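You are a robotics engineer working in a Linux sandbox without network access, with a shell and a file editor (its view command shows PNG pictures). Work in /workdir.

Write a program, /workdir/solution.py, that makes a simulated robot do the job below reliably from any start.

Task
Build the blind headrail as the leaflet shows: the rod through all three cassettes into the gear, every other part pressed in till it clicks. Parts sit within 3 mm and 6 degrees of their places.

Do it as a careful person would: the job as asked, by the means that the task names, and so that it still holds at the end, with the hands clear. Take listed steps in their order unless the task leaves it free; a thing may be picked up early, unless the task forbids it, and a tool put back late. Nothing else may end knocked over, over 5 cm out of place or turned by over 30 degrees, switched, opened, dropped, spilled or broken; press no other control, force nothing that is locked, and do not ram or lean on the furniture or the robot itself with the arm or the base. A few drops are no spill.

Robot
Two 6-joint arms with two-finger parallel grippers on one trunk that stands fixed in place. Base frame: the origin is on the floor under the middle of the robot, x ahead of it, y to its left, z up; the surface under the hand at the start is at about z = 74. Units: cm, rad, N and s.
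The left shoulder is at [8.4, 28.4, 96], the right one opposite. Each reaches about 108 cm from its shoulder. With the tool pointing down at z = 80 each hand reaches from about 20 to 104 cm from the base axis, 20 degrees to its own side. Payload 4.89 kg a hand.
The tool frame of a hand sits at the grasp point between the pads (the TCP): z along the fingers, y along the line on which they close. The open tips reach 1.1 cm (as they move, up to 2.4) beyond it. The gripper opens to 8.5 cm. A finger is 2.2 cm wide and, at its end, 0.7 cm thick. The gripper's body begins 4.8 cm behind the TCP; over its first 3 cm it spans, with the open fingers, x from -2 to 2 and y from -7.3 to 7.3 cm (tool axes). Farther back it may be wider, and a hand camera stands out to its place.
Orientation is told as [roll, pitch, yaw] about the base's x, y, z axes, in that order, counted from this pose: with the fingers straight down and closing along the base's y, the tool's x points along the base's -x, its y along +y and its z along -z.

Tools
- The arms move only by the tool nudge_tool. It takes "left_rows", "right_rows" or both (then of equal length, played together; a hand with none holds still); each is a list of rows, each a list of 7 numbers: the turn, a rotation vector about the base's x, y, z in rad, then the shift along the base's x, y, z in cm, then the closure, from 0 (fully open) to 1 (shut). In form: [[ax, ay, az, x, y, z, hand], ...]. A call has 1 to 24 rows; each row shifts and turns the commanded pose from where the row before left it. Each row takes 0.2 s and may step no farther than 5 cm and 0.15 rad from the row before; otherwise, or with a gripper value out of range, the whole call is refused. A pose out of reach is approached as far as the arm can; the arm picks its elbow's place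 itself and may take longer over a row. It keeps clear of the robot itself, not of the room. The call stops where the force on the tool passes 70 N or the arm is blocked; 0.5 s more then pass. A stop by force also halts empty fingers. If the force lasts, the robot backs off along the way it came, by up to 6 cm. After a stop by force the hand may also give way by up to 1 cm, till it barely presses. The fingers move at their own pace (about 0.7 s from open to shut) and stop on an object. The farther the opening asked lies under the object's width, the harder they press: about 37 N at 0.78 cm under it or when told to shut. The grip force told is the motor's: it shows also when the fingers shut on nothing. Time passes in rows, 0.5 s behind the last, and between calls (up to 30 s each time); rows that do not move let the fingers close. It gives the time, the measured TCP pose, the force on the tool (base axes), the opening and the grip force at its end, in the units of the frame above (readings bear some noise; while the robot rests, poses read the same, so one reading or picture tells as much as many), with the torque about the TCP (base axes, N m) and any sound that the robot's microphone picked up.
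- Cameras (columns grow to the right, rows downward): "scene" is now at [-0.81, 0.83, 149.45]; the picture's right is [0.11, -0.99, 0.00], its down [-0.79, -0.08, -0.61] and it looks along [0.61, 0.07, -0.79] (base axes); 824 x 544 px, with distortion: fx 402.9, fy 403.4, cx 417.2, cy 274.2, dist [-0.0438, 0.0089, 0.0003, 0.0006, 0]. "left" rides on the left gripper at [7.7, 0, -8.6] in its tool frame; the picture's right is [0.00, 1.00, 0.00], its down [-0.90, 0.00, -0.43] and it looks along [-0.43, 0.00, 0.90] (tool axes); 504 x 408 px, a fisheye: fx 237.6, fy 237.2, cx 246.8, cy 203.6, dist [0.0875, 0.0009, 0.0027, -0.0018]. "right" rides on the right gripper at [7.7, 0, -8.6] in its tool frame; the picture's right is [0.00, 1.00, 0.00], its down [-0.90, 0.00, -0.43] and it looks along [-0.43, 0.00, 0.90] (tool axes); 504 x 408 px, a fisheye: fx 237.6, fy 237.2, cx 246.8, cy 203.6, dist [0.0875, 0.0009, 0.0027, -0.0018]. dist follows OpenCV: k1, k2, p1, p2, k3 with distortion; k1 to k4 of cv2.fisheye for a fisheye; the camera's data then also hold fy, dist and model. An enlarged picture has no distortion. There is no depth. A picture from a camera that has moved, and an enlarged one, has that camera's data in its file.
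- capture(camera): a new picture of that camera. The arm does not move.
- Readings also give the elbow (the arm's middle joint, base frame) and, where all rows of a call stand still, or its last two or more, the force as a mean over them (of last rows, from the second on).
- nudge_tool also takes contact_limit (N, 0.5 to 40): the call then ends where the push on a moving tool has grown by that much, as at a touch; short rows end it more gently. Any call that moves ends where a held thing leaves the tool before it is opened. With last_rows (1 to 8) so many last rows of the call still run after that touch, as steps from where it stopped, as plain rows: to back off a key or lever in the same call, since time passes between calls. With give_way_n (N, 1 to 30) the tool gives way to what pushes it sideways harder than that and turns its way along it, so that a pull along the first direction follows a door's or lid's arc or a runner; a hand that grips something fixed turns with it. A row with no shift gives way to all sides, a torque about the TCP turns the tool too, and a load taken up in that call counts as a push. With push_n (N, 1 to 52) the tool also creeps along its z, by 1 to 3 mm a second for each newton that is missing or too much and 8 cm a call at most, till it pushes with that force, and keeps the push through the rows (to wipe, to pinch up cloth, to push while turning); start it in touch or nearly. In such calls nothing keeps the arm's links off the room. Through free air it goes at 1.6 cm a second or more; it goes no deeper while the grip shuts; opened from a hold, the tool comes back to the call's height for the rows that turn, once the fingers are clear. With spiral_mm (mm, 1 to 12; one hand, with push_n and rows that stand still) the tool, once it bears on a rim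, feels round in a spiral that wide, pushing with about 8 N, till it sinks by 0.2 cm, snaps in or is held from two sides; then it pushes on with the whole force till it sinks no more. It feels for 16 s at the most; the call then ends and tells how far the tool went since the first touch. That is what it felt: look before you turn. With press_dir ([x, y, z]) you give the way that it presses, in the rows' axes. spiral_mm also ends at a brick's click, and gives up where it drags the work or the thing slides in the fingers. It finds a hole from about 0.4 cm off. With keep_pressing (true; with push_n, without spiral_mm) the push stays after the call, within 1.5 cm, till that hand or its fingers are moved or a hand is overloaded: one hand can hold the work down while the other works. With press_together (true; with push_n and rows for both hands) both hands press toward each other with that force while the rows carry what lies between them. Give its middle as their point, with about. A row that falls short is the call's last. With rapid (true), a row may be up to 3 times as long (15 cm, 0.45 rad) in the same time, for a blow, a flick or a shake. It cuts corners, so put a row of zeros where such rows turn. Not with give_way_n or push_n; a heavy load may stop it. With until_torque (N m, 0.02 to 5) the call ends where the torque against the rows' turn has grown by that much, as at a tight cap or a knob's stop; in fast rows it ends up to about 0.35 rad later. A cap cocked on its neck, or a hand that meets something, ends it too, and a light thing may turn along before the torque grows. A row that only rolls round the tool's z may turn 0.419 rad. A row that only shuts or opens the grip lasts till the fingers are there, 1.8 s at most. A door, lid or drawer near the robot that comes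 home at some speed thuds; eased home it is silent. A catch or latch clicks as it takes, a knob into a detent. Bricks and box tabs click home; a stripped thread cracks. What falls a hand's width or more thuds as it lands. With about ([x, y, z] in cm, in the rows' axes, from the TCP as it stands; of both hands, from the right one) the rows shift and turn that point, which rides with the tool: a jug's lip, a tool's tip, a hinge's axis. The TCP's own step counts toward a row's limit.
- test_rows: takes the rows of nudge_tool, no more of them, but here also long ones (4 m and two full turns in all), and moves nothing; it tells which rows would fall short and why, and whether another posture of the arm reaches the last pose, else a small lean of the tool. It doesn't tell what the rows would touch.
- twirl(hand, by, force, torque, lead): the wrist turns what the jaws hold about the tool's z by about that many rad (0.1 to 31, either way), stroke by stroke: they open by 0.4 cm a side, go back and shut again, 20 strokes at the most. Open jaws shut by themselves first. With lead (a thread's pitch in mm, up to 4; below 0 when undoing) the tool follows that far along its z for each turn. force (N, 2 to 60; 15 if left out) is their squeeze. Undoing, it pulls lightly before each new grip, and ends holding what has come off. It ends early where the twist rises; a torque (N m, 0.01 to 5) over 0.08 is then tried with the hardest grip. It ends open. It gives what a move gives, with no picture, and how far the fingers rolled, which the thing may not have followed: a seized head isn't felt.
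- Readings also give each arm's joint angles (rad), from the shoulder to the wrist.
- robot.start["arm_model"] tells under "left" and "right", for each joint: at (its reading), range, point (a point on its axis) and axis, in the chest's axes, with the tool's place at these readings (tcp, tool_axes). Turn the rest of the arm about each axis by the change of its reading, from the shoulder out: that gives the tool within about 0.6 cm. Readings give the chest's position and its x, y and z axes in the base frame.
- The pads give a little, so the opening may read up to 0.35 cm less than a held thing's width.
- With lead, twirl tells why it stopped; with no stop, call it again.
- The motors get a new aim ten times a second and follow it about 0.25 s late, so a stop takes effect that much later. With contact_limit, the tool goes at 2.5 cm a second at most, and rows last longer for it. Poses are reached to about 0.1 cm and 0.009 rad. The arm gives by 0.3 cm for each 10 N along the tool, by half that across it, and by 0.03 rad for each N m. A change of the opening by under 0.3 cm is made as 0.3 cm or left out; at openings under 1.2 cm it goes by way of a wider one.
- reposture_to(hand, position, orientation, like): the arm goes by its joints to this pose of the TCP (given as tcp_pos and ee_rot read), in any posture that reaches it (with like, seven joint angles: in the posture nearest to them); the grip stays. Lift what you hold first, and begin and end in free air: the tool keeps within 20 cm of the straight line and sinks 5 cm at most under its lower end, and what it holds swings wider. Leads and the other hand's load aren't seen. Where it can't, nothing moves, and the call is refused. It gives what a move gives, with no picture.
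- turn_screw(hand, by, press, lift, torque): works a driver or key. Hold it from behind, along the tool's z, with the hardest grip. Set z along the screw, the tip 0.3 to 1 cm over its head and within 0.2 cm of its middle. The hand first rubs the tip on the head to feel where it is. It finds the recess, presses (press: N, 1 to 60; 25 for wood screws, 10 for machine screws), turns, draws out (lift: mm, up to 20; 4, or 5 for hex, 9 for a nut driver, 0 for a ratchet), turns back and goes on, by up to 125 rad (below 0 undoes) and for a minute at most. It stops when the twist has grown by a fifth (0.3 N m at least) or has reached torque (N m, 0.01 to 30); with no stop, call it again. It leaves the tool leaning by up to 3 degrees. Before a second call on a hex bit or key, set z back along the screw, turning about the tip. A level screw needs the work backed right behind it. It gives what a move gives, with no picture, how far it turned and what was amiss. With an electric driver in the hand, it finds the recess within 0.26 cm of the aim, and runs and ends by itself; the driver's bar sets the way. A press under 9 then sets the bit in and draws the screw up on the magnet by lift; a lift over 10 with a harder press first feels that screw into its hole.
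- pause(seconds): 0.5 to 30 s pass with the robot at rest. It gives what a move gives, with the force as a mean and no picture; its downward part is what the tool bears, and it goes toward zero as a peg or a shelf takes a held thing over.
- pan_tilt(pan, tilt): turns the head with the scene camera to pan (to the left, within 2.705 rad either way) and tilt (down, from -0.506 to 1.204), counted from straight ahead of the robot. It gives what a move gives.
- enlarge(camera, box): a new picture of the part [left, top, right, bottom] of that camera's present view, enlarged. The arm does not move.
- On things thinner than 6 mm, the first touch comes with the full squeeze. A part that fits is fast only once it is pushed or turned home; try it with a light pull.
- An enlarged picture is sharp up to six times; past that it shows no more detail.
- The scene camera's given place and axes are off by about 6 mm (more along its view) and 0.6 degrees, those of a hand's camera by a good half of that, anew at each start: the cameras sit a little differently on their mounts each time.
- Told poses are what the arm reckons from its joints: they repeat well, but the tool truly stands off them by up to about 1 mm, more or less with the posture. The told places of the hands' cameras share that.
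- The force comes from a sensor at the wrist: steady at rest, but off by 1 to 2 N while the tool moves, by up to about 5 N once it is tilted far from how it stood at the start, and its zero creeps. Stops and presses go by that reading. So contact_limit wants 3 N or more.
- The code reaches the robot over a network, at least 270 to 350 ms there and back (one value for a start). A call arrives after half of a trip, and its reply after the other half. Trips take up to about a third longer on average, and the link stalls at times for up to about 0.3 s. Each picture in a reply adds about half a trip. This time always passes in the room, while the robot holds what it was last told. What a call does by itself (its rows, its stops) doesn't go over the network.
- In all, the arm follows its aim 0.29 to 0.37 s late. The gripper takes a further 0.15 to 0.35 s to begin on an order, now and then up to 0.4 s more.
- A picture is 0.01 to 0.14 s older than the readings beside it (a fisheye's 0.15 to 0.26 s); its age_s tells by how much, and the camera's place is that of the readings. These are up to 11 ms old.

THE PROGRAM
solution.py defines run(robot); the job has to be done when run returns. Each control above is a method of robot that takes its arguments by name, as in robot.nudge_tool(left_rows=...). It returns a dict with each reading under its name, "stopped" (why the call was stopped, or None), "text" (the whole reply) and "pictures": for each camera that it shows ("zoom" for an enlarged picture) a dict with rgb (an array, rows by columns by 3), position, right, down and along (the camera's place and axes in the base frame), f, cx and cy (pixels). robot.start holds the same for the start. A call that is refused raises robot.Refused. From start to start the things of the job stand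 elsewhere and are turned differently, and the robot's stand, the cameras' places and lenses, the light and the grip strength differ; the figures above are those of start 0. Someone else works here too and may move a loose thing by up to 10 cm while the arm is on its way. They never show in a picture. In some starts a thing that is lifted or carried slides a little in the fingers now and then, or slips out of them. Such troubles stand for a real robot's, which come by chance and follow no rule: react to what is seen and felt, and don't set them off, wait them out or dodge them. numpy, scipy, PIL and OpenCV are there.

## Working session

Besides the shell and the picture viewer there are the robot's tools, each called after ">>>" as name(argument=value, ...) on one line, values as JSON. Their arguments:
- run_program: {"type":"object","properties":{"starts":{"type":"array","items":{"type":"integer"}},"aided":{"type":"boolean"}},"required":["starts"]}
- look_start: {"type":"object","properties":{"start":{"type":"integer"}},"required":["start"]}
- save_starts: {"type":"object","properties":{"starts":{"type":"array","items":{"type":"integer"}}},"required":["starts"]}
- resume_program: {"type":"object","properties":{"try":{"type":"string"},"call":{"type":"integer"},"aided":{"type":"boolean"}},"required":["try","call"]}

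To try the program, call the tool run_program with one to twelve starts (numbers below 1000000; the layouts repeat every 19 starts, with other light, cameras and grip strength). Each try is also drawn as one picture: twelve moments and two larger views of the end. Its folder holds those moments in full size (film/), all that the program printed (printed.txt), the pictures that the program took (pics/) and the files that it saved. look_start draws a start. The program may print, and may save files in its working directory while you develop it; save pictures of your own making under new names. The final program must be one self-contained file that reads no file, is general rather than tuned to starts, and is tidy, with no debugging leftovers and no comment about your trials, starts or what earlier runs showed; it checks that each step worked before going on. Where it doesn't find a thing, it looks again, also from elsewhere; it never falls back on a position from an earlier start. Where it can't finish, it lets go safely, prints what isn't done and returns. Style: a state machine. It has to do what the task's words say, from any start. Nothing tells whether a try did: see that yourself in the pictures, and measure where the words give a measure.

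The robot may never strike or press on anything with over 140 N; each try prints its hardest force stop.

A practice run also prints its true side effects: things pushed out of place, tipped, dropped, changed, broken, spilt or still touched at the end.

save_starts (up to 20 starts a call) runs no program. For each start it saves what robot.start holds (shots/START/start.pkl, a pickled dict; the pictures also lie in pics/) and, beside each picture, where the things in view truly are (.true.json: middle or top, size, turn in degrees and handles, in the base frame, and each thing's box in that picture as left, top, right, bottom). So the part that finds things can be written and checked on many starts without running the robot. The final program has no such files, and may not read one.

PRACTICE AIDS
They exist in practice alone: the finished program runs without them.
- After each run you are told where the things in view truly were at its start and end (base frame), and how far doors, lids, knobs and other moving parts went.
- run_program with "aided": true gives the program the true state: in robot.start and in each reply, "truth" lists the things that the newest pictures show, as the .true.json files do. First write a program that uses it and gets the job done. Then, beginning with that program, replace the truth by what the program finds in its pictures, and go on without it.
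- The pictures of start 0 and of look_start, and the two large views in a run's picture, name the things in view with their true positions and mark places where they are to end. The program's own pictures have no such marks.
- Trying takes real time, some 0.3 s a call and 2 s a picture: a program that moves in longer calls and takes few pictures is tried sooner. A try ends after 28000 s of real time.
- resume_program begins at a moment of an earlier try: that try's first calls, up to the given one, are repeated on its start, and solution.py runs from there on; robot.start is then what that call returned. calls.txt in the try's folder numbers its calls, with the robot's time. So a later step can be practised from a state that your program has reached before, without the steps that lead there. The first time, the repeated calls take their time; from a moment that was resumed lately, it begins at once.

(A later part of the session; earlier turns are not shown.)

```bash
cd /workdir && cat src/a_geom.py src/b_shape.py src/c_view.py
```

```text
import enum
import functools
import itertools
from dataclasses import dataclass

import cv2
import numpy as np
from scipy.optimize import least_squares
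from scipy.spatial.transform import Rotation

# ----------------------------------------------------------------------------------------------
# Geometry. A pose is a 4 x 4 matrix; lengths are in cm.
# ----------------------------------------------------------------------------------------------

X, Y, Z = np.eye(3)


def pose(R=None, p=None):
    T = np.eye(4)
    if R is not None:
        T[:3, :3] = R
    if p is not None:
        T[:3, 3] = p
    return T


def rot(axis, degrees):
    return Rotation.from_rotvec(np.asarray(axis, float) * np.radians(degrees)).as_matrix()


def rotvec(R):
    return Rotation.from_matrix(R[:3, :3]).as_rotvec()


def twist(v):
    """The pose for a shift v[:3] and a rotation vector v[3:]."""
    return pose(cv2.Rodrigues(np.array(v[3:6], float))[0], v[:3])


def inv(T):
    return pose(T[:3, :3].T, -T[:3, :3].T @ T[:3, 3])


def apply(T, points):
    return np.asarray(points, float) @ T[:3, :3].T + T[:3, 3]


def shifted(T, d):
    return pose(T[:3, :3], T[:3, 3] + d)


def turned(T, axis, degrees):
    """The pose turned about its own origin; the axis is given in the outer frame."""
    return pose(rot(axis, degrees) @ T[:3, :3], T[:3, 3])


def distance(A, B):
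    return float(np.linalg.norm(A[:3, 3] - B[:3, 3]))


def unit(v):
    v = np.asarray(v, float)
    return v / np.maximum(np.linalg.norm(v, axis=-1, keepdims=True), 1e-9)


def angle(a, b):
    """The angle between two directions, in degrees."""
    return float(np.degrees(np.arccos(np.clip(unit(a) @ unit(b), -1, 1))))


def heading(v):
    return float(np.degrees(np.arctan2(v[1], v[0])))


def turn_between(A, B):
    """The angle between two orientations, in degrees."""
    return float(np.degrees(np.linalg.norm(rotvec(A[:3, :3].T @ B[:3, :3]))))


def aligning(a, b):
    """The least rotation that takes direction a to direction b."""
    return rot(unit(np.cross(a, b)), angle(a, b))


def nearest_axis(v):
    k = np.abs(v).argmax()
    return np.eye(3)[k] * np.sign(v[k])


def standing_on(up):
    """A rotation that makes a thing's own direction up point upward."""
    return aligning(up, Z) if up @ Z > -0.9 else rot(X, 180)


def cube(half):
    return np.full(3, -half), np.full(3, half)


def corners(box):
    return np.array(list(itertools.product(*zip(*box))), float)


def box_distance(points, T, box):
    """The signed distance of points from a box (low corner, high corner) at pose T."""
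    low, high = np.asarray(box, float)
    q = np.abs(apply(inv(T), points) - (low + high) / 2) - (high - low) / 2
    return np.linalg.norm(np.maximum(q, 0), axis=-1) + np.minimum(q.max(-1), 0)


def hidden_by(eye, points, boxes, shrink=0.03):
    """Which points are hidden from the eye by one of the boxes (all in one frame)."""
    hidden = np.zeros(len(points), bool)
    ray = points - eye
    ray = np.where(np.abs(ray) < 1e-9, 1e-9, ray)
    for low, high in boxes:
        a = (np.add(low, shrink) - eye) / ray
        b = (np.subtract(high, shrink) - eye) / ray
        enter, leave = np.minimum(a, b).max(1), np.maximum(a, b).min(1)
        hidden |= (enter < leave) & (enter < 1) & (leave > 0)
    return hidden


# ----------------------------------------------------------------------------------------------
# Shapes: solid boxes, and points along the edges and marks that a camera can see.
# ----------------------------------------------------------------------------------------------

class Shape:
    """Each edge point has a tangent, the normals of its two faces and a rounding radius."""

    def __init__(self, spacing=0.2):
        self.spacing = spacing
        self.solid, self.boxes = [], []
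        self.samples = np.zeros((0, 13))

    def add(self, points, tangents, face_a, face_b, radius=0.0):
        n = len(points)
        columns = [np.broadcast_to(c, (n, 3)) for c in (points, tangents, face_a, face_b)]
        self.samples = np.vstack([self.samples, np.hstack(columns + [np.full((n, 1), radius)])])

    def line(self, a, b, face_a, face_b=None, radius=0.0):
        a, b = np.array(a, float), np.array(b, float)
        n = max(1, round(np.linalg.norm(b - a) / self.spacing))
        points = a + (np.arange(n)[:, None] + 0.5) / n * (b - a)
        self.add(points, unit(b - a), face_a, face_a if face_b is None else face_b, radius)

    def box(self, low, high, radius=0.0, edges=True):
        self.solid.append((low, high))
        self.boxes.append((np.add(low, radius), np.subtract(high, radius)))
        span = np.array(self.boxes[-1])
        for along in range(3 if edges else 0):
            j, k = (along + 1) % 3, (along + 2) % 3
            for side_j, side_k in itertools.product((0, 1), repeat=2):
                a, b = span.copy()
                a[j] = b[j] = span[side_j, j]
                a[k] = b[k] = span[side_k, k]
                self.line(a, b, np.eye(3)[j] * (2 * side_j - 1), np.eye(3)[k] * (2 * side_k - 1),
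                          radius)

    def circle(self, centre, normal, radius, count):
        u = np.roll(normal, 1)
        v = np.cross(normal, u)
        t = np.linspace(0, 2 * np.pi, count, False)[:, None]
        self.add(centre + radius * (np.cos(t) * u + np.sin(t) * v),
                 np.cos(t) * v - np.sin(t) * u, normal, normal)

    def rectangle(self, centre, normal, half_u, half_v):
        ring = [np.add(centre, a * np.array(half_u) + b * np.array(half_v))
                for a, b in ((1, 1), (1, -1), (-1, -1), (-1, 1))]
        for a, b in zip(ring, ring[1:] + ring[:1]):
            self.line(a, b, normal)

    def joined(self, other, offset):
        """This shape with another one fixed to it."""
        shape = Shape(self.spacing)
        shape.samples = np.vstack([self.samples, other.samples + np.pad(offset, (0, 10))])
        shape.boxes = self.boxes + [np.add(box, offset) for box in other.boxes]
        return shape

    def crosswise(self):
        """Only those edges that tell the shape's place along its x."""
        shape = Shape(self.spacing)
        shape.samples, shape.boxes = self.samples[np.abs(self.samples[:, 3]) < 0.7], self.boxes
        return shape

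    def seen_from(self, eye):
        """The edge points and tangents that show from a point in the shape's frame."""
        points, tangents, face_a, face_b, radius = np.split(self.samples, [3, 6, 9, 12], axis=1)
        sight = unit(eye - points)
        a, b = (sight * face_a).sum(1), (sight * face_b).sum(1)
        shows = np.where(radius[:, 0] > 0.1, a * b < 0, np.maximum(a, b) > 0.12)
        shows &= np.abs((sight * tangents).sum(1)) < 0.97
        outward = unit(np.where((a * b < 0)[:, None], np.cross(tangents, sight), face_a + face_b))
        outward *= np.sign((outward * (face_a + face_b)).sum(1, keepdims=True))
        points = (points + radius * outward)[shows]
        free = ~hidden_by(eye, points, self.boxes)
        return points[free], tangents[shows][free]


# ----------------------------------------------------------------------------------------------
# Pictures, and fitting a shape's edges to them.
# ----------------------------------------------------------------------------------------------

DIRECTIONS = 8


def camera_pose(picture):
    axes = np.column_stack([picture[k] for k in ("right", "down", "along")])
    return pose(Rotation.from_matrix(axes).as_matrix(), picture["position"])


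def sample(image, uv):
    uv = uv.astype(np.float32)
    flat = uv.reshape(-1, uv.shape[-2], 2)
    values = cv2.remap(image, flat[..., 0], flat[..., 1], cv2.INTER_LINEAR)
    return values.reshape(uv.shape[:-1] + image.shape[2:])


def smoothed(rgb):
    return cv2.GaussianBlur(rgb.astype(np.float32), (0, 0), 1.1)


class View:
    """An enlarged (pinhole) picture. blinds are (pose, boxes) of things that hide others."""

    def __init__(self, picture, correction, blinds=()):
        self.rgb = np.asarray(picture["rgb"])[..., :3]
        self.told = camera_pose(picture)
        self.pose = self.told @ correction
        self.f = picture["f"]
        self.centre = np.array([picture["cx"], picture["cy"]]) - 0.5
        self.size = np.array(self.rgb.shape[1::-1])
        self.blinds = list(blinds)
        self.smooth = smoothed(self.rgb)
        level = np.sqrt(cv2.GaussianBlur(self.smooth.mean(2), (0, 0), 8) + 10)[..., None]
        self.gradient = [cv2.Sobel(self.smooth, cv2.CV_32F, *d) / level for d in ((1, 0), (0, 1))]
        self.noise = max(float(np.median(np.linalg.norm(self.gradient[0], axis=2))), 0.35)
        self.maps = {}

    @property
    def eye(self):
        return self.pose[:3, 3]

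    def project(self, points, camera=None):
        q = apply(inv(self.pose if camera is None else camera), points)
        return self.centre + self.f * q[..., :2] / np.maximum(q[..., 2:], 1e-3)

    def rays(self, uv):
        xy = (np.asarray(uv, float) - self.centre) / self.f
        return np.concatenate([xy, np.ones_like(xy[..., :1])], -1) @ self.pose[:3, :3].T

    def on_plane(self, uv, z):
        rays = self.rays(uv)
        return self.eye + rays * ((z - self.eye[2]) / rays[..., 2:])

    def scale(self, point):
        """Pixels per cm at a point."""
        return self.f / max((point - self.eye) @ self.pose[:3, 2], 1.0)

    def shows(self, points, border=3):
        uv = self.project(points)
        free = ((uv > border) & (uv < self.size - 1 - border)).all(-1)
        for T, boxes in self.blinds:
            free &= ~hidden_by(apply(inv(T), self.eye), apply(inv(T), points), boxes, 0.0)
        return free

    def edges(self, shape, T, border=3):
        """The visible edge points of a shape: own coordinates, pixels and normals in the picture."""
        points, tangents = shape.seen_from(apply(inv(T), self.eye))
        free = self.shows(apply(T, points), border)
        points, tangents = points[free], tangents[free]
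        uv = self.project(apply(T, points))
        along = unit(self.project(apply(T, points + 0.02 * tangents)) - uv)
        return points, uv, along[:, ::-1] * (1, -1)

    def contrast(self, uv, normals, offsets):
        """How strong an edge of the right direction is, in units of the noise, beside each point."""
        along = normals[:, ::-1] * (1, -1)
        line = uv[:, None] + offsets[None, :, None] * normals[:, None]
        gx, gy = (sum(sample(g, line + step * along[:, None]) for step in (-2.5, 0, 2.5))
                  for g in self.gradient)
        right, wrong = (np.linalg.norm(gx * d[:, None, :1] + gy * d[:, None, 1:], axis=2)
                        for d in (normals, along))
        return np.maximum(right - 1.5 * np.maximum(wrong - 3 * self.noise, 0), 0) / (3 * self.noise)

    def edge_maps(self, shrink):
        """For each of the edge directions, a smaller picture of where such an edge is near."""
        if shrink not in self.maps:
            small = cv2.GaussianBlur(self.rgb.astype(np.float32), (0, 0), 0.8 * shrink)
            small = np.sqrt(cv2.resize(small, None, fx=1 / shrink, fy=1 / shrink) + 10)
            gx, gy = (cv2.Sobel(small, cv2.CV_32F, *d) for d in ((1, 0), (0, 1)))
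            across = [np.linalg.norm(float(np.cos(a)) * gx + float(np.sin(a)) * gy, axis=2)
                      for a in np.arange(DIRECTIONS) * np.pi / DIRECTIONS]
            noise = max(float(np.median(across[0])), 0.1)
            disc = cv2.getStructuringElement(cv2.MORPH_ELLIPSE, (3, 3))
            maps = []
            for k, c in enumerate(across):
                pure = (c ** 2 / (c ** 2 + across[k - DIRECTIONS // 2] ** 2 + 1e-9)) ** 4
                sharp = np.maximum(c - 0.8 * cv2.GaussianBlur(c, (0, 0), 3), 0) / noise
                maps.append(cv2.GaussianBlur(cv2.dilate(evidence(sharp) * pure, disc), (0, 0), 0.8))
            self.maps[shrink] = np.pad(maps, ((0, 0), (0, 1), (0, 1)), constant_values=0.2)
        return self.maps[shrink]

    def colours(self):
        """Pictures of how strongly each point has a colour, against the picture's usual tint."""
        logs = np.log(self.smooth + 8)
        logs -= np.median((logs - logs.mean(2, keepdims=True))[::4, ::4], axis=(0, 1))
        r, g, b = np.moveaxis(logs, 2, 0)
        yellow = 2 * g - r - b
        return {"blue": np.minimum(b - r - 0.1, 1.5 * (b - g)),
                "red": r - np.maximum(g, b) - np.maximum(g - b, 0),
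                "brass": np.minimum(yellow - cv2.blur(yellow, (31, 31)) + 0.2, g - b - 0.05)}


@dataclass
class Matches:
    """Edge points of a shape, and the lines on which a view shows them."""
    view: View
    points: np.ndarray
    uv: np.ndarray
    normals: np.ndarray
    weights: np.ndarray

    def misses(self, T, camera=None):
        return ((self.view.project(apply(T, self.points), camera) - self.uv) * self.normals).sum(1)


def evidence(contrast):
    """From 0 for noise to 1 for a clear edge."""
    return contrast ** 2 / (contrast ** 2 + 9.0)


def match(view, shape, T, reach):
    """Finds for each edge point the best edge within reach (cm)."""
    points, uv, normals = view.edges(shape, T)
    if len(points) < 4:
        return None
    half = int(np.clip(reach * view.scale(apply(T, points.mean(0))), 2, 30)) + 1
    offsets = np.arange(-half, half + 1.0)
    contrast = view.contrast(uv, normals, offsets)
    inner = contrast[:, 1:-1]
    peaks = (inner >= contrast[:, :-2]) & (inner > contrast[:, 2:])
    merit = peaks * evidence(inner) * inner ** 0.2 * np.exp(-0.9 * (offsets[1:-1] / half) ** 2)
    rows, best = np.arange(len(uv)), merit.argmax(1)
    a, b, c = (contrast[rows, best + k] for k in range(3))
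    found = offsets[best + 1] + np.clip((a - c) / np.minimum(2 * (a - 2 * b + c), -1e-6), -0.5, 0.5)
    return Matches(view, points, uv + found[:, None] * normals, normals,
                   evidence(b) * peaks[rows, best])


def refine(views, shape, T, spread, reaches=(0.4, 0.25, 0.15, 0.08), frame=None):
    """Fits a pose. spread: how far it may go along (cm) and about (rad) the axes of frame."""
    axes = np.eye(3) if frame is None else frame[:3, :3]
    spread = np.asarray(spread, float)

    def moved(v):
        v = v * spread
        return pose(cv2.Rodrigues(axes @ v[3:])[0] @ T[:3, :3], T[:3, 3] + axes @ v[:3])

    v = np.zeros(6)
    for reach in reaches:
        found = [m for m in (match(view, shape, moved(v), reach) for view in views) if m]
        if not found:
            break
        soft = np.concatenate([np.full(len(m.uv), max(0.7, reach * m.view.scale(T[:3, 3]) / 4))
                               for m in found])
        weights = np.concatenate([m.weights for m in found]) / soft ** 2 / 4

        def misses(v):
            at = moved(v)
            return np.concatenate([m.misses(at) for m in found])

        now = misses(v)
        slope = np.column_stack([(misses(v + 1e-2 * e) - now) / 1e-2 for e in np.eye(6)])
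        step = np.zeros(6)
        for _ in range(4):
            w = weights / (1 + ((now + slope @ step) / soft) ** 2) ** 2
            step = -np.linalg.solve((slope.T * w) @ slope + np.eye(6), (slope.T * w) @ now + v)
        v = v + step
    return moved(v)


def edge_evidence(views, shape, T):
    """For each visible edge point of the shape, how clearly the views show an edge there."""
    values = [np.zeros(0)]
    for view in views:
        points, uv, normals = view.edges(shape, T)
        if len(uv) >= 4:
            step = max(1.0, 0.03 * view.scale(apply(T, points.mean(0))))
            contrast = view.contrast(uv, normals, step * np.array([-1.0, 0, 1, -2, 2, -4, 4]))
            on, near, beside = contrast[:, :3].max(1), contrast[:, 3:5].max(1), contrast[:, 5:].min(1)
            values.append(evidence(np.maximum(on - beside, 0)) * (on >= 0.7 * near))
    return np.concatenate(values)


def support(views, shape, T):
    """The share of the shape's visible edge points that lie on an edge in the views."""
    values = edge_evidence(views, shape, T)
    return float(values.sum() / (len(values) + 10))


def merit(views, shape, T):
    """How much of the views a pose explains, less what it claims in vain."""
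    return float((edge_evidence(views, shape, T) - 0.4).sum())


def grid(centre, half, step):
    """Level points round a centre, up to half (one value, or one for x and one for y) away."""
    xs, ys = (np.arange(-round(h / step), round(h / step) + 1) * step for h in np.broadcast_to(half, 2))
    return np.array([(x, y, 0) for x in xs for y in ys]) + centre


def search(view, shape, seeds, shifts, step):
    """Tries each seed pose at each shift (step cm apart). Gives (score, pose) a seed, best first."""
    scale = view.scale(view.on_plane(view.size / 2, seeds[0][2, 3]))
    shrink = int(np.clip(round(scale * step / 2.2), 1, 8))
    maps = view.edge_maps(shrink)
    limit = np.array(maps.shape[:0:-1]) - 1
    to_camera = inv(view.pose)
    moves = (shifts @ to_camera[:3, :3].T).astype(np.float32)
    beyond = np.abs(shifts).max() * scale
    found = []
    for T in seeds:
        points, _, normals = view.edges(shape, T, -beyond)
        every = len(points) // 100 + 1
        points, normals = points[::every], normals[::every]
        bins = np.rint(np.arctan2(normals[:, 1], normals[:, 0]) * DIRECTIONS / np.pi).astype(int)
        q = apply(to_camera @ T, points).astype(np.float32)
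        gain = np.float32(view.f / shrink) / np.maximum(moves[:, 2:] + q[:, 2], 1)
        u, v = (np.clip((moves[:, k:k + 1] + q[:, k]) * gain + np.float32((view.centre[k] + 0.5) / shrink + 1),
                        0, limit[k] + 1).astype(np.int32) - 1 for k in (0, 1))
        scores = maps[bins % DIRECTIONS, v, u].sum(1) / (len(points) + 5)
        found.append((float(scores.max()), shifted(T, shifts[scores.argmax()])))
    return sorted(found, key=lambda item: -item[0])


def adjust(views, things, spread, reaches):
    """Fits a camera's error together with the poses of things: (shape, pose, spread) each.

    Gives the camera's correction and the poses; the views are corrected too."""
    first = inv(views[0].told) @ views[0].pose
    scale = np.concatenate([spread] + [s for _, _, s in things])

    def unpack(v):
        steps = [twist(step) for step in (v * scale).reshape(-1, 6)]
        return first @ steps[0], [T @ step for (_, T, _), step in zip(things, steps[1:])]

    v = np.zeros(len(scale))
    for reach, slack in reaches:
        correction, poses = unpack(v)
        found = []
        for view, (k, (shape, _, _)) in itertools.product(views, enumerate(things)):
            view.pose, T = view.told @ correction, poses[k]
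            if slack:
                shifts = grid(np.zeros(3), slack, reach)
                T = refine([view], shape, search(view, shape, [T], shifts, reach)[0][1],
                           [0.3, 0.3, 0.3, 0.01, 0.01, 0.01], (reach, reach))
            found += [(k, m) for m in [match(view, shape, T, reach)] if m]

        def misses(v):
            correction, poses = unpack(v)
            return np.concatenate([m.misses(poses[k], m.view.told @ correction) * np.sqrt(m.weights)
                                   for k, m in found] + [v, v])

        v = least_squares(misses, v, loss="soft_l1", max_nfev=30).x
    correction, poses = unpack(v)
    for view in views:
        view.pose = view.told @ correction
    return correction, poses
```

```bash
cd /workdir && cat src/d_models.py src/e_hand.py src/f_arm.py
```

```text
# ----------------------------------------------------------------------------------------------
# The things of the job. The channel's frame: origin under its middle, x from the gear's end to
# the plug's end, z up. A part's frame: origin in its middle, axes as when it is mounted.
# ----------------------------------------------------------------------------------------------

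TABLE_HEIGHT, BOARD_THICKNESS = 74.0, 0.9
BOARD_HALF = np.array([43.0, 16.0])
ROD_RESTS = [((x - 0.5, -11.7, 0), (x + 0.5, -7.3, 1.2)) for x in (-15.0, 9.0)]
CHANNEL_HALF_LENGTH, CHANNEL_HALF_WIDTH = 18.0, 1.695
WALL_THICKNESS, WALL_TOP, FLOOR_TOP = 0.228, 3.15, 0.25
GEAR_SEAT, CASSETTE_SEATS, PLUG_SEAT, CLIP_SEATS = -17.75, (-11.2, 0.0, 11.2), 16.9, (-5.6, 5.6)
ROD_HALF_LENGTH, ROD_HALF_WIDTH, ROD_HEIGHT, ROD_ON_RESTS = 16.6, 0.25, 1.95, 1.4
LEAFLET_SIZE, LEAFLET_LEAN = (42.0, 29.7), 27.0
PLUG_CHAMFER = 0.13


def board_shape():
    """The frame of the board: origin on top of its middle, x along it."""
    shape = Shape(0.6)
    for rim in (0.0, 0.8):
        shape.rectangle((0, 0, 0), Z, (BOARD_HALF[0] - rim) * X, (BOARD_HALF[1] - rim) * Y)
    return shape


def leaflet_shape():
    """The frame of the leaflet: origin on the table under its lower edge, x to its back."""
    shape = Shape(1.0)
    lean = rot(Y, LEAFLET_LEAN)
    up = lean @ Z * LEAFLET_SIZE[1] / 2
    shape.rectangle(up, lean @ -X, LEAFLET_SIZE[0] / 2 * Y, up)
    return shape


def channel_shape():
    shape = Shape(0.2)
    end, outer = CHANNEL_HALF_LENGTH, CHANNEL_HALF_WIDTH
    inner = outer - WALL_THICKNESS
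    shape.box((-end, -outer, 0), (end, outer, FLOOR_TOP), edges=False)
    for side in (-1, 1):
        low, high = sorted((side * inner, side * outer))
        shape.box((-end, low, 0), (end, high, WALL_TOP), edges=False)
        for y in (low, high):
            for a, b in ((-end, -7.2), (-4.0, 4.0), (7.2, end)):
                shape.line((a, y, WALL_TOP), (b, y, WALL_TOP), Z)
            for x in (-end, end):
                shape.line((x, y, 0.5), (x, y, WALL_TOP - 0.2), np.sign(x) * X)
        for x in (-end, end):
            shape.add([(x, y, WALL_TOP) for y in np.linspace(low, high, 5)[1:-1]], Y, Z, Z)
        for seat, way, face in itertools.product(CLIP_SEATS, (-1, 1), (-1, 1)):
            at = (seat + way, (low + high) / 2 + face * WALL_THICKNESS / 2)
            shape.add([(*at, WALL_TOP - down) for down in (0.12, 0.24, 0.36)], Z, face * Y, face * Y)
        shape.line((side * end, -1.2, FLOOR_TOP), (side * end, 1.2, FLOOR_TOP), Z)
        shape.line((side * end, -1.5, 0), (side * end, 1.5, 0), side * X)
    for x in CASSETTE_SEATS:
        shape.circle((x, 0, FLOOR_TOP), Z, 0.39, 24)
    return shape


def ribs_shape():
    """What only a close view shows of the channel: the ribs on its floor and the ends of the dark marks."""
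    shape = Shape(0.25)
    middle = CHANNEL_HALF_WIDTH - WALL_THICKNESS / 2
    for way in (-1, 1):
        for seat, x in itertools.product(CASSETTE_SEATS, (2.86, 3.08)):
            shape.line((seat + way * x, -1.1, 0.65), (seat + way * x, 1.1, 0.65), Z)
        for seat, side in itertools.product(CLIP_SEATS, (-1, 1)):
            shape.add([(seat + way, side * middle + y, WALL_TOP + 0.03) for y in np.linspace(-0.06, 0.06, 4)], Y, Z, Z)
    return shape


def rod_shape():
    shape = Shape(0.3)
    half = np.array([ROD_HALF_LENGTH, ROD_HALF_WIDTH, ROD_HALF_WIDTH])
    shape.box(-half, half)
    for end in (-1, 1):
        ends = Shape(0.06)
        ends.rectangle(end * half * X, end * X, half * Y, half * Z)
        ends.samples[:, 9:12] = np.round(ends.samples[:, :3] / half * (0, 0.55, 0.55))
        shape.samples = np.vstack([shape.samples, ends.samples])
    return shape


def gear_shape():
    shape = Shape()
    shape.box((-0.25, -1.4, -2.3), (1.75, 1.4, 2.3))
    shape.box((-1.72, -1.68, -2.28), (-0.36, 1.68, 2.28), radius=0.3)
    shape.circle((-1.78, 0, -0.6), -X, 1.1, 36)
    shape.rectangle((1.75, 0, -0.6), X, 0.5 * Y, 0.5 * Z)
    return shape


def cassette_shape():
    shape = Shape()
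    shape.box((-2.6, -1.4, -2.1), (2.6, 1.4, 2.1))
    shape.rectangle((0, 0, 2.1), Z, 1.85 * X, 1.04 * Y)
    for end in (-1, 1):
        shape.rectangle((2.6 * end, 0, -0.4), end * X, 0.47 * Y, 0.47 * Z)
    return shape


def plug_shape():
    shape = Shape(0.15)
    shape.box((-0.9, -1.4, -2.2), (0.9, 1.4, 2.2), radius=0.08)
    return shape


def clip_shape():
    shape = Shape(0.15)
    shape.box((-1, -1.975, 0.6), (1, 1.975, 0.8), edges=False)
    shape.rectangle((0, 0, 0.79), Z, 0.97 * X, 1.915 * Y)
    for side in (-1, 1):
        low, high = sorted((side * 1.75, side * 1.96))
        shape.box((-1, low, -0.8), (1, high, 0.6), edges=False)
        shape.circle((0, 0.8 * side, 0.83), Z, 0.235, 14)
        shape.line((-1, 1.96 * side, -0.8), (1, 1.96 * side, -0.8), side * Y, -Z)
        shape.line((side, -1.7, 0.62), (side, 1.7, 0.62), side * X, -Z)
        for end in (-1, 1):
            shape.line((end, 1.96 * side, -0.8), (end, 1.96 * side, 0.6), side * Y, end * X)
            shape.line((end, 1.75 * side, -0.3), (end, 1.75 * side, 0.6), -side * Y, end * X)
    return shape


@dataclass(eq=False)
class Kind:
    """A kind of part. ups: which way is up, in its own axes, where it lies on a level top."""
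    name: str
    shape: Shape
    half: np.ndarray
    colour: str
    ups: tuple
    seat_height: float
    two_way: bool = True
    grip_width: float = 2.8
    grip_depth: float = 1.05
    grip_shift: float = 0.0
    entry_shift: float = 0.0
    tight: bool = False
    max_lean: float = 4.0
    press_opening: float = 0.0

    @property
    def box(self):
        return -self.half, self.half

    def drop(self, R):
        """How far its lowest point is under its middle, when it is turned by R."""
        return -min((corners(box) @ R[2]).min() for box in self.shape.solid)

    def twins(self, T):
        """The poses that can't be told from T."""
        return [T, T @ pose(rot(Z, 180))] if self.two_way else [T]


GEAR = Kind("gear", gear_shape(), np.array([1.77, 1.68, 2.3]), "dark",
            (rot(Z, 7.6) @ Y, rot(Z, -7.6) @ -Y, Z, -Z, X, -X), 2.55,
            two_way=False, grip_shift=1.1, entry_shift=-0.25, max_lean=15.0)
CASSETTE = Kind("cassette", cassette_shape(), np.array([2.6, 1.4, 2.1]), "blue", (Y, Z, -Z, X), 2.35,
                press_opening=2.0)
PLUG = Kind("plug", plug_shape(), np.array([0.9, 1.4, 2.2]), "red", (X, Y, Z), 2.45,
            entry_shift=0.08, tight=True, max_lean=15.0)
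CLIP = Kind("clip", clip_shape(), np.array([1.0, 1.975, 0.8]), "grey", (Z, -Z, X, Y), 2.55,
            grip_width=3.95, grip_depth=1.2)
KINDS = (GEAR, CASSETTE, PLUG, CLIP)
BOARD, LEAFLET, CHANNEL, RIBS, ROD = board_shape(), leaflet_shape(), channel_shape(), ribs_shape(), rod_shape()



# ----------------------------------------------------------------------------------------------
# The hand and the arm: what room they take and which poses they reach.
# ----------------------------------------------------------------------------------------------

DOWN = np.diag([-1.0, 1.0, -1.0])
FULL_OPENING, SQUEEZE = 8.5, 0.85
PAD_HALF_WIDTH, PAD_THICKNESS, PAD_LENGTH = 1.1, 0.66, 3.75


def tip_reach(opening):
    """How far the fingertips stand beyond the TCP."""
    return float(np.sqrt(5.715 ** 2 - (opening / 2 - 0.6) ** 2) - 3.28)


def finger_boxes(opening):
    """Pads, their backings and the links, as boxes in the tool frame."""
    tip, y = tip_reach(opening), opening / 2
    one_side = [((-PAD_HALF_WIDTH, y, tip - PAD_LENGTH), (PAD_HALF_WIDTH, y + PAD_THICKNESS, tip)),
                ((-0.8, y + 0.5, tip - 4.2), (0.8, y + 1.3, tip - 0.65)),
                ((-1.8, y, tip - 6.0), (1.8, y + 3.0, tip - 3.9))]
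    return one_side + [((a[0], -b[1], a[2]), (b[0], -a[1], b[2])) for a, b in one_side]


def hand_blind(opening):
    """Boxes in the tool frame that cover what the hand hides from its own camera."""
    boxes = finger_boxes(opening) + [((-2.1, -7.5, -9.0), (2.1, 7.5, -4.5))]
    return [(np.subtract(low, 0.12), np.add(high, 0.12)) for low, high in boxes]


def spheres_in(box, spacing, radius):
    axes = [np.linspace(a, b, int(np.ceil((b - a) / spacing)) + 1) for a, b in zip(*box)]
    points = np.array(list(itertools.product(*axes)))
    return np.column_stack([points, np.full(len(points), radius)])


@functools.lru_cache(maxsize=None)
def hand_spheres(opening):
    """Spheres (x, y, z, r) in the tool frame that cover the hand, with room to spare."""
    parts = [spheres_in(box, (0.7, 0.8, 1.5)[k % 3], (0.0, 0.05, 0.5)[k % 3])
             for k, box in enumerate(finger_boxes(opening))]
    parts += [spheres_in(((-0.6, -5.9, -7.5), (0.6, 5.9, -6.2)), 1.5, 2.0),
              spheres_in(((0, 0, -14.0), (0, 0, -10.5)), 1.5, 4.8),
              spheres_in(((-4.6, -0.8, -11.4), (-4.6, 0.8, -9.1)), 1.2, 1.9),
              spheres_in(((5.0, 0, -11.5), (6.5, 0, -11.5)), 1.5, 1.8),
              np.array([[8.2, 0, -10.0, 2.9]])]
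    return np.vstack(parts)


def placed(T, spheres):
    return np.column_stack([apply(T, spheres[:, :3]), spheres[:, 3]])


@dataclass
class Obstacle:
    pose: np.ndarray
    box: tuple
    margin: float = 0.0


def clearance(spheres, obstacles, enough=3.0):
    """The least gap between spheres and obstacles, up to enough."""
    middle = spheres[:, :3].mean(0)
    extent = (np.linalg.norm(spheres[:, :3] - middle, axis=1) + spheres[:, 3]).max()
    gap = enough
    for o in obstacles:
        if box_distance(middle, o.pose, o.box) - extent - o.margin < gap:
            gaps = box_distance(spheres[:, :3], o.pose, o.box) - spheres[:, 3]
            gap = min(gap, gaps.min() - o.margin)
    return gap


def tool_rotation(yaw, lean=0.0):
    """Fingers down, turned by yaw; lean (degrees) tips the hand toward its camera's side."""
    return rot(Z, yaw) @ rot(Y, -lean) @ DOWN


def between(A, B, long_way=False, shift=2.0, turn=0.1):
    """Poses from A (left out) to B: the lean and the turn about the vertical change evenly."""
    leans, yaws = [], []
    for T in (A, B):
        lean = aligning(-Z, T[:3, 2])
        leans.append(rotvec(lean))
        yaws.append(heading(-(lean.T @ T[:3, 0])))
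    spin = (yaws[1] - yaws[0] + 180) % 360 - 180
    if long_way:
        spin -= np.copysign(360, spin)
    amount = np.hypot(np.radians(spin), np.linalg.norm(leans[1] - leans[0]))
    n = int(max(np.linalg.norm(B[:3, 3] - A[:3, 3]) / shift, amount / turn)) + 1
    return [pose(cv2.Rodrigues(leans[0] + t * (leans[1] - leans[0]))[0]
                 @ tool_rotation(yaws[0] + t * spin), A[:3, 3] + t * (B[:3, 3] - A[:3, 3]))
            for t in np.arange(1, n + 1) / n]


class Linkage:
    """Closed-form kinematics of an arm in the posture (elbow up) that it starts in."""

    def __init__(self, model, chest):
        point, axis = np.array(model["point"]) + chest, np.array(model["axis"])
        tcp, side = np.array(model["tcp"]) + chest, axis[1]
        self.base = np.array([*point[0, :2], point[1, 2]])
        wrist = point[5] + axis[5] * ((point[6] - point[5]) @ axis[5])
        self.offset = (wrist - self.base) @ side
        self.upper, self.fore = (np.linalg.norm(np.cross(point[j] - point[i], side))
                                 for i, j in ((1, 3), (3, 4)))
        self.link = np.linalg.norm(wrist - point[5])
        self.tool = np.linalg.norm(tcp - wrist)
        self.roll_limit = np.degrees(min(np.abs(model["range"][6]))) - 3

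    def covers(self, places):
        """Whether the hand can work from above at places on the table."""
        return np.linalg.norm((places - self.base)[..., :2], axis=-1) < self.upper + self.fore + self.link - 5

    def posture(self, T):
        """The wrist's roll (degrees) and spheres round forearm and wrist; None if out of reach."""
        z = T[:3, 2]
        wrist = T[:3, 3] - self.tool * z
        flat = (wrist - self.base)[:2]
        if np.linalg.norm(flat) < 24 or np.linalg.norm((wrist - self.base * (1, -1, 1))[:2]) < 32:
            return None
        pan = heading(flat) - np.degrees(np.arcsin(self.offset / np.linalg.norm(flat)))
        out, side = rot(Z, pan)[:, :2].T
        link = unit(np.cross(z, side))
        knuckle = wrist - self.link * link
        u, v = (knuckle - self.base) @ out, knuckle[2] - self.base[2]
        span = np.hypot(u, v)
        roll = np.degrees(np.arctan2(np.cross(-link, T[:3, 0]) @ z, -link @ T[:3, 0]))
        if (not 23 < span < self.upper + self.fore - 1.5 or abs(z @ side) > 0.93
                or abs(roll) > self.roll_limit or link @ out < 0.3):
            return None
        rise = np.arctan2(v, u) + np.arccos((self.upper ** 2 + span ** 2 - self.fore ** 2)
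                                            / (2 * self.upper * span))
        elbow = self.base + self.upper * (np.cos(rise) * out + np.sin(rise) * Z)
        forearm_end = knuckle - self.offset * side
        inward = np.sign(self.offset) * side
        bones = [(elbow, forearm_end, 9), (forearm_end - 2 * inward, knuckle, 5),
                 (knuckle - 2 * link, wrist, 4), (wrist - 3 * z, wrist + 7 * z, 4)]
        points = np.vstack([np.linspace(a, b, n) for a, b, n in bones])
        return roll, np.column_stack([points, np.full(len(points), 5.8)])



class Trouble(Exception):
    """A step didn't go as planned."""


def enlarge(robot, name, lens, camera, points):
    """Enlarges the box that the points take in a camera's plain picture."""
    q = apply(inv(camera), points)
    q[:, 2] = np.maximum(q[:, 2], 1.0)
    matrix = np.array([[lens["f"], 0, lens["cx"]], [0, lens.get("fy", lens["f"]), lens["cy"]], [0, 0, 1]])
    project = cv2.fisheye.projectPoints if lens.get("model") == "fisheye" else cv2.projectPoints
    distortion = np.array(lens.get("dist", np.zeros(4)), float)
    uv = project(q[None], np.zeros(3), np.zeros(3), matrix, distortion)[0].reshape(-1, 2)
    size = np.array(np.shape(lens["rgb"])[1::-1])
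    low = np.clip(uv.min(0), 0, size - 40)
    high = np.clip(uv.max(0), low + 40, size)
    return robot.enlarge(camera=name, box=[int(v) for v in (*low, *high)])["pictures"]["zoom"]


class Head:
    """The scene camera."""

    def __init__(self, robot):
        self.robot, self.lens, self.correction = robot, None, np.eye(4)

    def turn_to(self, pan, tilt):
        self.robot.pan_tilt(pan=pan, tilt=tilt)
        self.lens = self.robot.capture(camera="scene")["pictures"]["scene"]

    def look(self, points):
        picture = enlarge(self.robot, "scene", self.lens, camera_pose(self.lens), points)
        return View(picture, self.correction)

    def overview(self):
        rows, columns = np.shape(self.lens["rgb"])[:2]
        reply = self.robot.enlarge(camera="scene", box=[40, 0, columns - 40, rows - 44])
        return View(reply["pictures"]["zoom"], self.correction)

    def tiles(self, board):
        """Close views that together cover the board and the table round it."""
        return [self.look(apply(board, corners(((x0, y0, -0.9), (x1, y1, 3.1)))))
                for y0, y1 in ((-21, 9), (3, 38)) for x0, x1 in ((15, 58), (-21, 21), (-58, -15))]


class Arm:
    """One arm with its hand and camera. aim is the pose that it was last told to take."""

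    def __init__(self, robot, name):
        self.robot, self.name = robot, name
        start = robot.start
        self.linkage = Linkage(start["arm_model"][name], np.array(start["chest position"]))
        self.read(start)
        self.aim = self.pose
        self.asked_opening = self.opening
        self.lens = start["pictures"][name]
        self.mount = inv(self.pose) @ camera_pose(self.lens)
        self.correction = np.eye(4)
        self.home = pose(DOWN, (42, np.copysign(47, self.linkage.base[1]), 104))
        self.load = np.zeros((0, 4))
        self.clicked = False

    def read(self, reply):
        R = Rotation.from_euler("xyz", reply[self.name + "_ee_rot"]).as_matrix() @ DOWN
        self.pose = pose(R, reply[self.name + "_tcp_pos"])
        self.opening = reply[self.name + "_grip_width"]
        self.force = np.array(reply[self.name + "_wrist_force"])

    def rows(self, poses):
        closure = float(np.clip(1 - self.asked_opening / FULL_OPENING, 0, 1))
        return [[*map(float, rotvec(B @ inv(A))), *map(float, B[:3, 3] - A[:3, 3]), closure]
                for A, B in zip([self.aim] + poses, poses)]

    def follow(self, poses, **options):
        """Goes through the poses, one a row. Returns why it stopped early, or None."""
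        for first in range(0, len(poses), 24):
            start, chunk = self.aim, poses[first:first + 24]
            reply = self.robot.nudge_tool(**{self.name + "_rows": self.rows(chunk)}, **options)
            self.read(reply)
            heard = reply["text"].lower().partition("heard")[2]
            self.clicked |= "snap" in heard or "click" in heard
            self.aim = chunk[-1]
            give = 1.6 + 0.05 * np.linalg.norm(self.force)
            astray = distance(self.pose, self.aim) > give or turn_between(self.pose, self.aim) > 6
            if reply["stopped"] or astray:
                self.aim = self.pose
                if "row's line" in (reply["stopped"] or "") and turn_between(start, chunk[-1]) < 1e-3:
                    way = unit(chunk[-1][:3, 3] - start[:3, 3])
                    self.aim = shifted(start, way * (way @ (self.pose - start)[:3, 3]))
                return reply["stopped"] or "it fell short"
        return None

    def move(self, goal, step=1.5, **options):
        """Goes straight to a pose, by step cm a row."""
        poses = between(self.aim, goal, shift=step, turn=min(0.1, 0.1 * step))
        return self.follow(poses + [goal], **options)

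    def go(self, goal, step=1.5):
        """Like move, through what should be free air."""
        stopped = self.move(goal, step)
        if stopped and "left the tool" in stopped and not len(self.load):
            stopped = self.move(goal, step)
        if stopped:
            raise Trouble(f"the {self.name} hand was stopped: {stopped}")

    def steer(self, goal, step=0.15, limit=4, point=np.zeros(3)):
        """A careful move that brings a point of the tool frame exactly. True if it met something.

        The arm doesn't make very small turns, so those are made up for by a shift."""
        self.aim = shifted(self.aim, 0.6 * (self.pose - self.aim)[:3, 3])
        if turn_between(self.pose, goal) < 0.5:
            goal = pose(self.aim[:3, :3], apply(goal, point) - self.pose[:3, :3] @ point)
        else:
            self.aim = self.aim @ twist([0, 0, 0, *rotvec(inv(self.aim) @ self.pose) / 2])
        return self.move(goal, step, contact_limit=limit) is not None

    def press(self, lowest, most):
        """Comes down to a touch and presses ever harder: till a click, so many N or this height."""
        rest = self.force
        self.move(shifted(self.aim, (lowest - self.aim[2, 3]) * Z), 0.15, contact_limit=5)
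        for _ in range(30):
            push = self.force - rest
            if self.clicked or push[2] > most or self.pose[2, 3] < lowest:
                break
            step = 0.012 * push * (1, 1, 0) - 0.25 * Z
            self.follow([shifted(self.aim, share * step) for share in (0.5, 1, 1)])
        self.move(shifted(self.aim, (self.pose - self.aim)[2, 3] * Z), 0.5)

    def set_opening(self, opening):
        if abs(opening - self.asked_opening) > 0.05:
            self.asked_opening = opening
            self.follow([self.aim] * 3)

    def grip(self, width):
        """Squeezes a thing of this width with full force; the fingers go no farther if it slips."""
        self.set_opening(max(width - SQUEEZE, 0))

    @property
    def grips(self):
        """Whether something keeps the fingers apart."""
        return self.opening > self.asked_opening + 0.25

    def carry(self, box, hold):
        """Notes the room that a held thing takes; hold is its pose in the tool frame."""
        self.load = placed(hold, spheres_in(box, 0.9, 0.1))

    def let_go(self, opening):
        self.set_opening(min(opening, FULL_OPENING))
        self.load = np.zeros((0, 4))

    def room(self, T, obstacles, opening=None):
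        """The gap that the arm leaves at a pose, as it is or with an empty hand so far open."""
        posture = self.linkage.posture(T)
        if posture is None:
            return -np.inf
        if opening is None:
            spheres = np.vstack([hand_spheres(round(self.opening, 1)), self.load])
        else:
            spheres = hand_spheres(round(opening, 1))
        return min(clearance(posture[1], obstacles), clearance(placed(T, spheres), obstacles))

    def can_follow(self, poses, obstacles, gap):
        postures = [self.linkage.posture(T) for T in poses]
        if any(p is None for p in postures):
            return False
        if np.abs(np.diff([p[0] for p in postures])).max(initial=0) > 90:
            return False
        return all(self.room(T, obstacles) >= gap for T in poses)

    def accepts(self, poses):
        """Asks the robot whether it would keep clear of itself."""
        picks = np.unique(np.linspace(0, len(poses) - 1, min(len(poses), 24)).round().astype(int))
        try:
            reply = self.robot.test_rows(**{self.name + "_rows": self.rows([poses[i] for i in picks])})
        except self.robot.Refused:
            return False
        return "would fall short" not in reply["text"]

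    def route(self, goal, obstacles, then=()):
        """A clear way to the goal, as one pose a row, or None. The poses of then must work too."""
        start = self.aim
        gap = min(1.5, self.room(goal, obstacles) - 0.1, self.room(start, obstacles) - 0.1)
        if not np.isfinite(gap):
            return None
        stride = np.clip(2 * gap + 0.7, 1.5, 3.5)
        hub = self.linkage.base * (1, 0.35, 1) + (46, 0, 0)
        ways = [[]]
        for height in max(start[2, 3], goal[2, 3]) + np.array([0, 3, 7, 14]):
            a, b = (shifted(T, (height - T[2, 3]) * Z) for T in (start, goal))
            ways += [[a, b], [a, pose(goal[:3, :3], a[:3, 3]), b], [a, pose(start[:3, :3], b[:3, 3]), b],
                     [a] + [pose(T[:3, :3], [*hub[:2], height]) for T in (start, goal)] + [b]]
        refusals = 0
        for way, long_way in itertools.product(ways, (False, True)):
            stops = [start] + way + [goal]
            legs = [between(A, B, long_way and turn_between(A, B) > 1, stride, 0.125)
                    for A, B in zip(stops, stops[1:]) if not np.allclose(A, B)]
            poses = [T for leg in legs for T in leg + leg[-1:]] or [goal]
            if refusals < 8 and self.can_follow([start] + poses, obstacles, gap):
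                if self.accepts(poses + list(then)):
                    return poses
                refusals += 1
        return None

    def travel(self, goal, obstacles, then=()):
        """Goes to the goal by a clear way. False if there is none."""
        poses = self.route(goal, obstacles, then)
        if poses is None:
            return False
        stopped = self.follow(poses)
        if stopped:
            raise Trouble(f"the {self.name} hand was stopped on its way: {stopped}")
        self.aim = pose(self.aim[:3, :3], (self.aim[:3, 3] + self.pose[:3, 3]) / 2)
        return True

    def vantage(self, target, yaw, lean, away):
        """The pose from which the camera looks at a point, from so far away."""
        R = tool_rotation(yaw, lean)
        return pose(R, target - R @ apply(self.mount, away * Z))

    def look(self, points):
        """An enlarged picture of the part of the view that holds the points."""
        picture = enlarge(self.robot, self.name, self.lens, self.pose @ self.mount, points)
        view = View(picture, self.correction)
        view.tool = view.told @ inv(self.mount)
        view.blinds.append((view.tool, hand_blind(self.opening)))
        return view
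```

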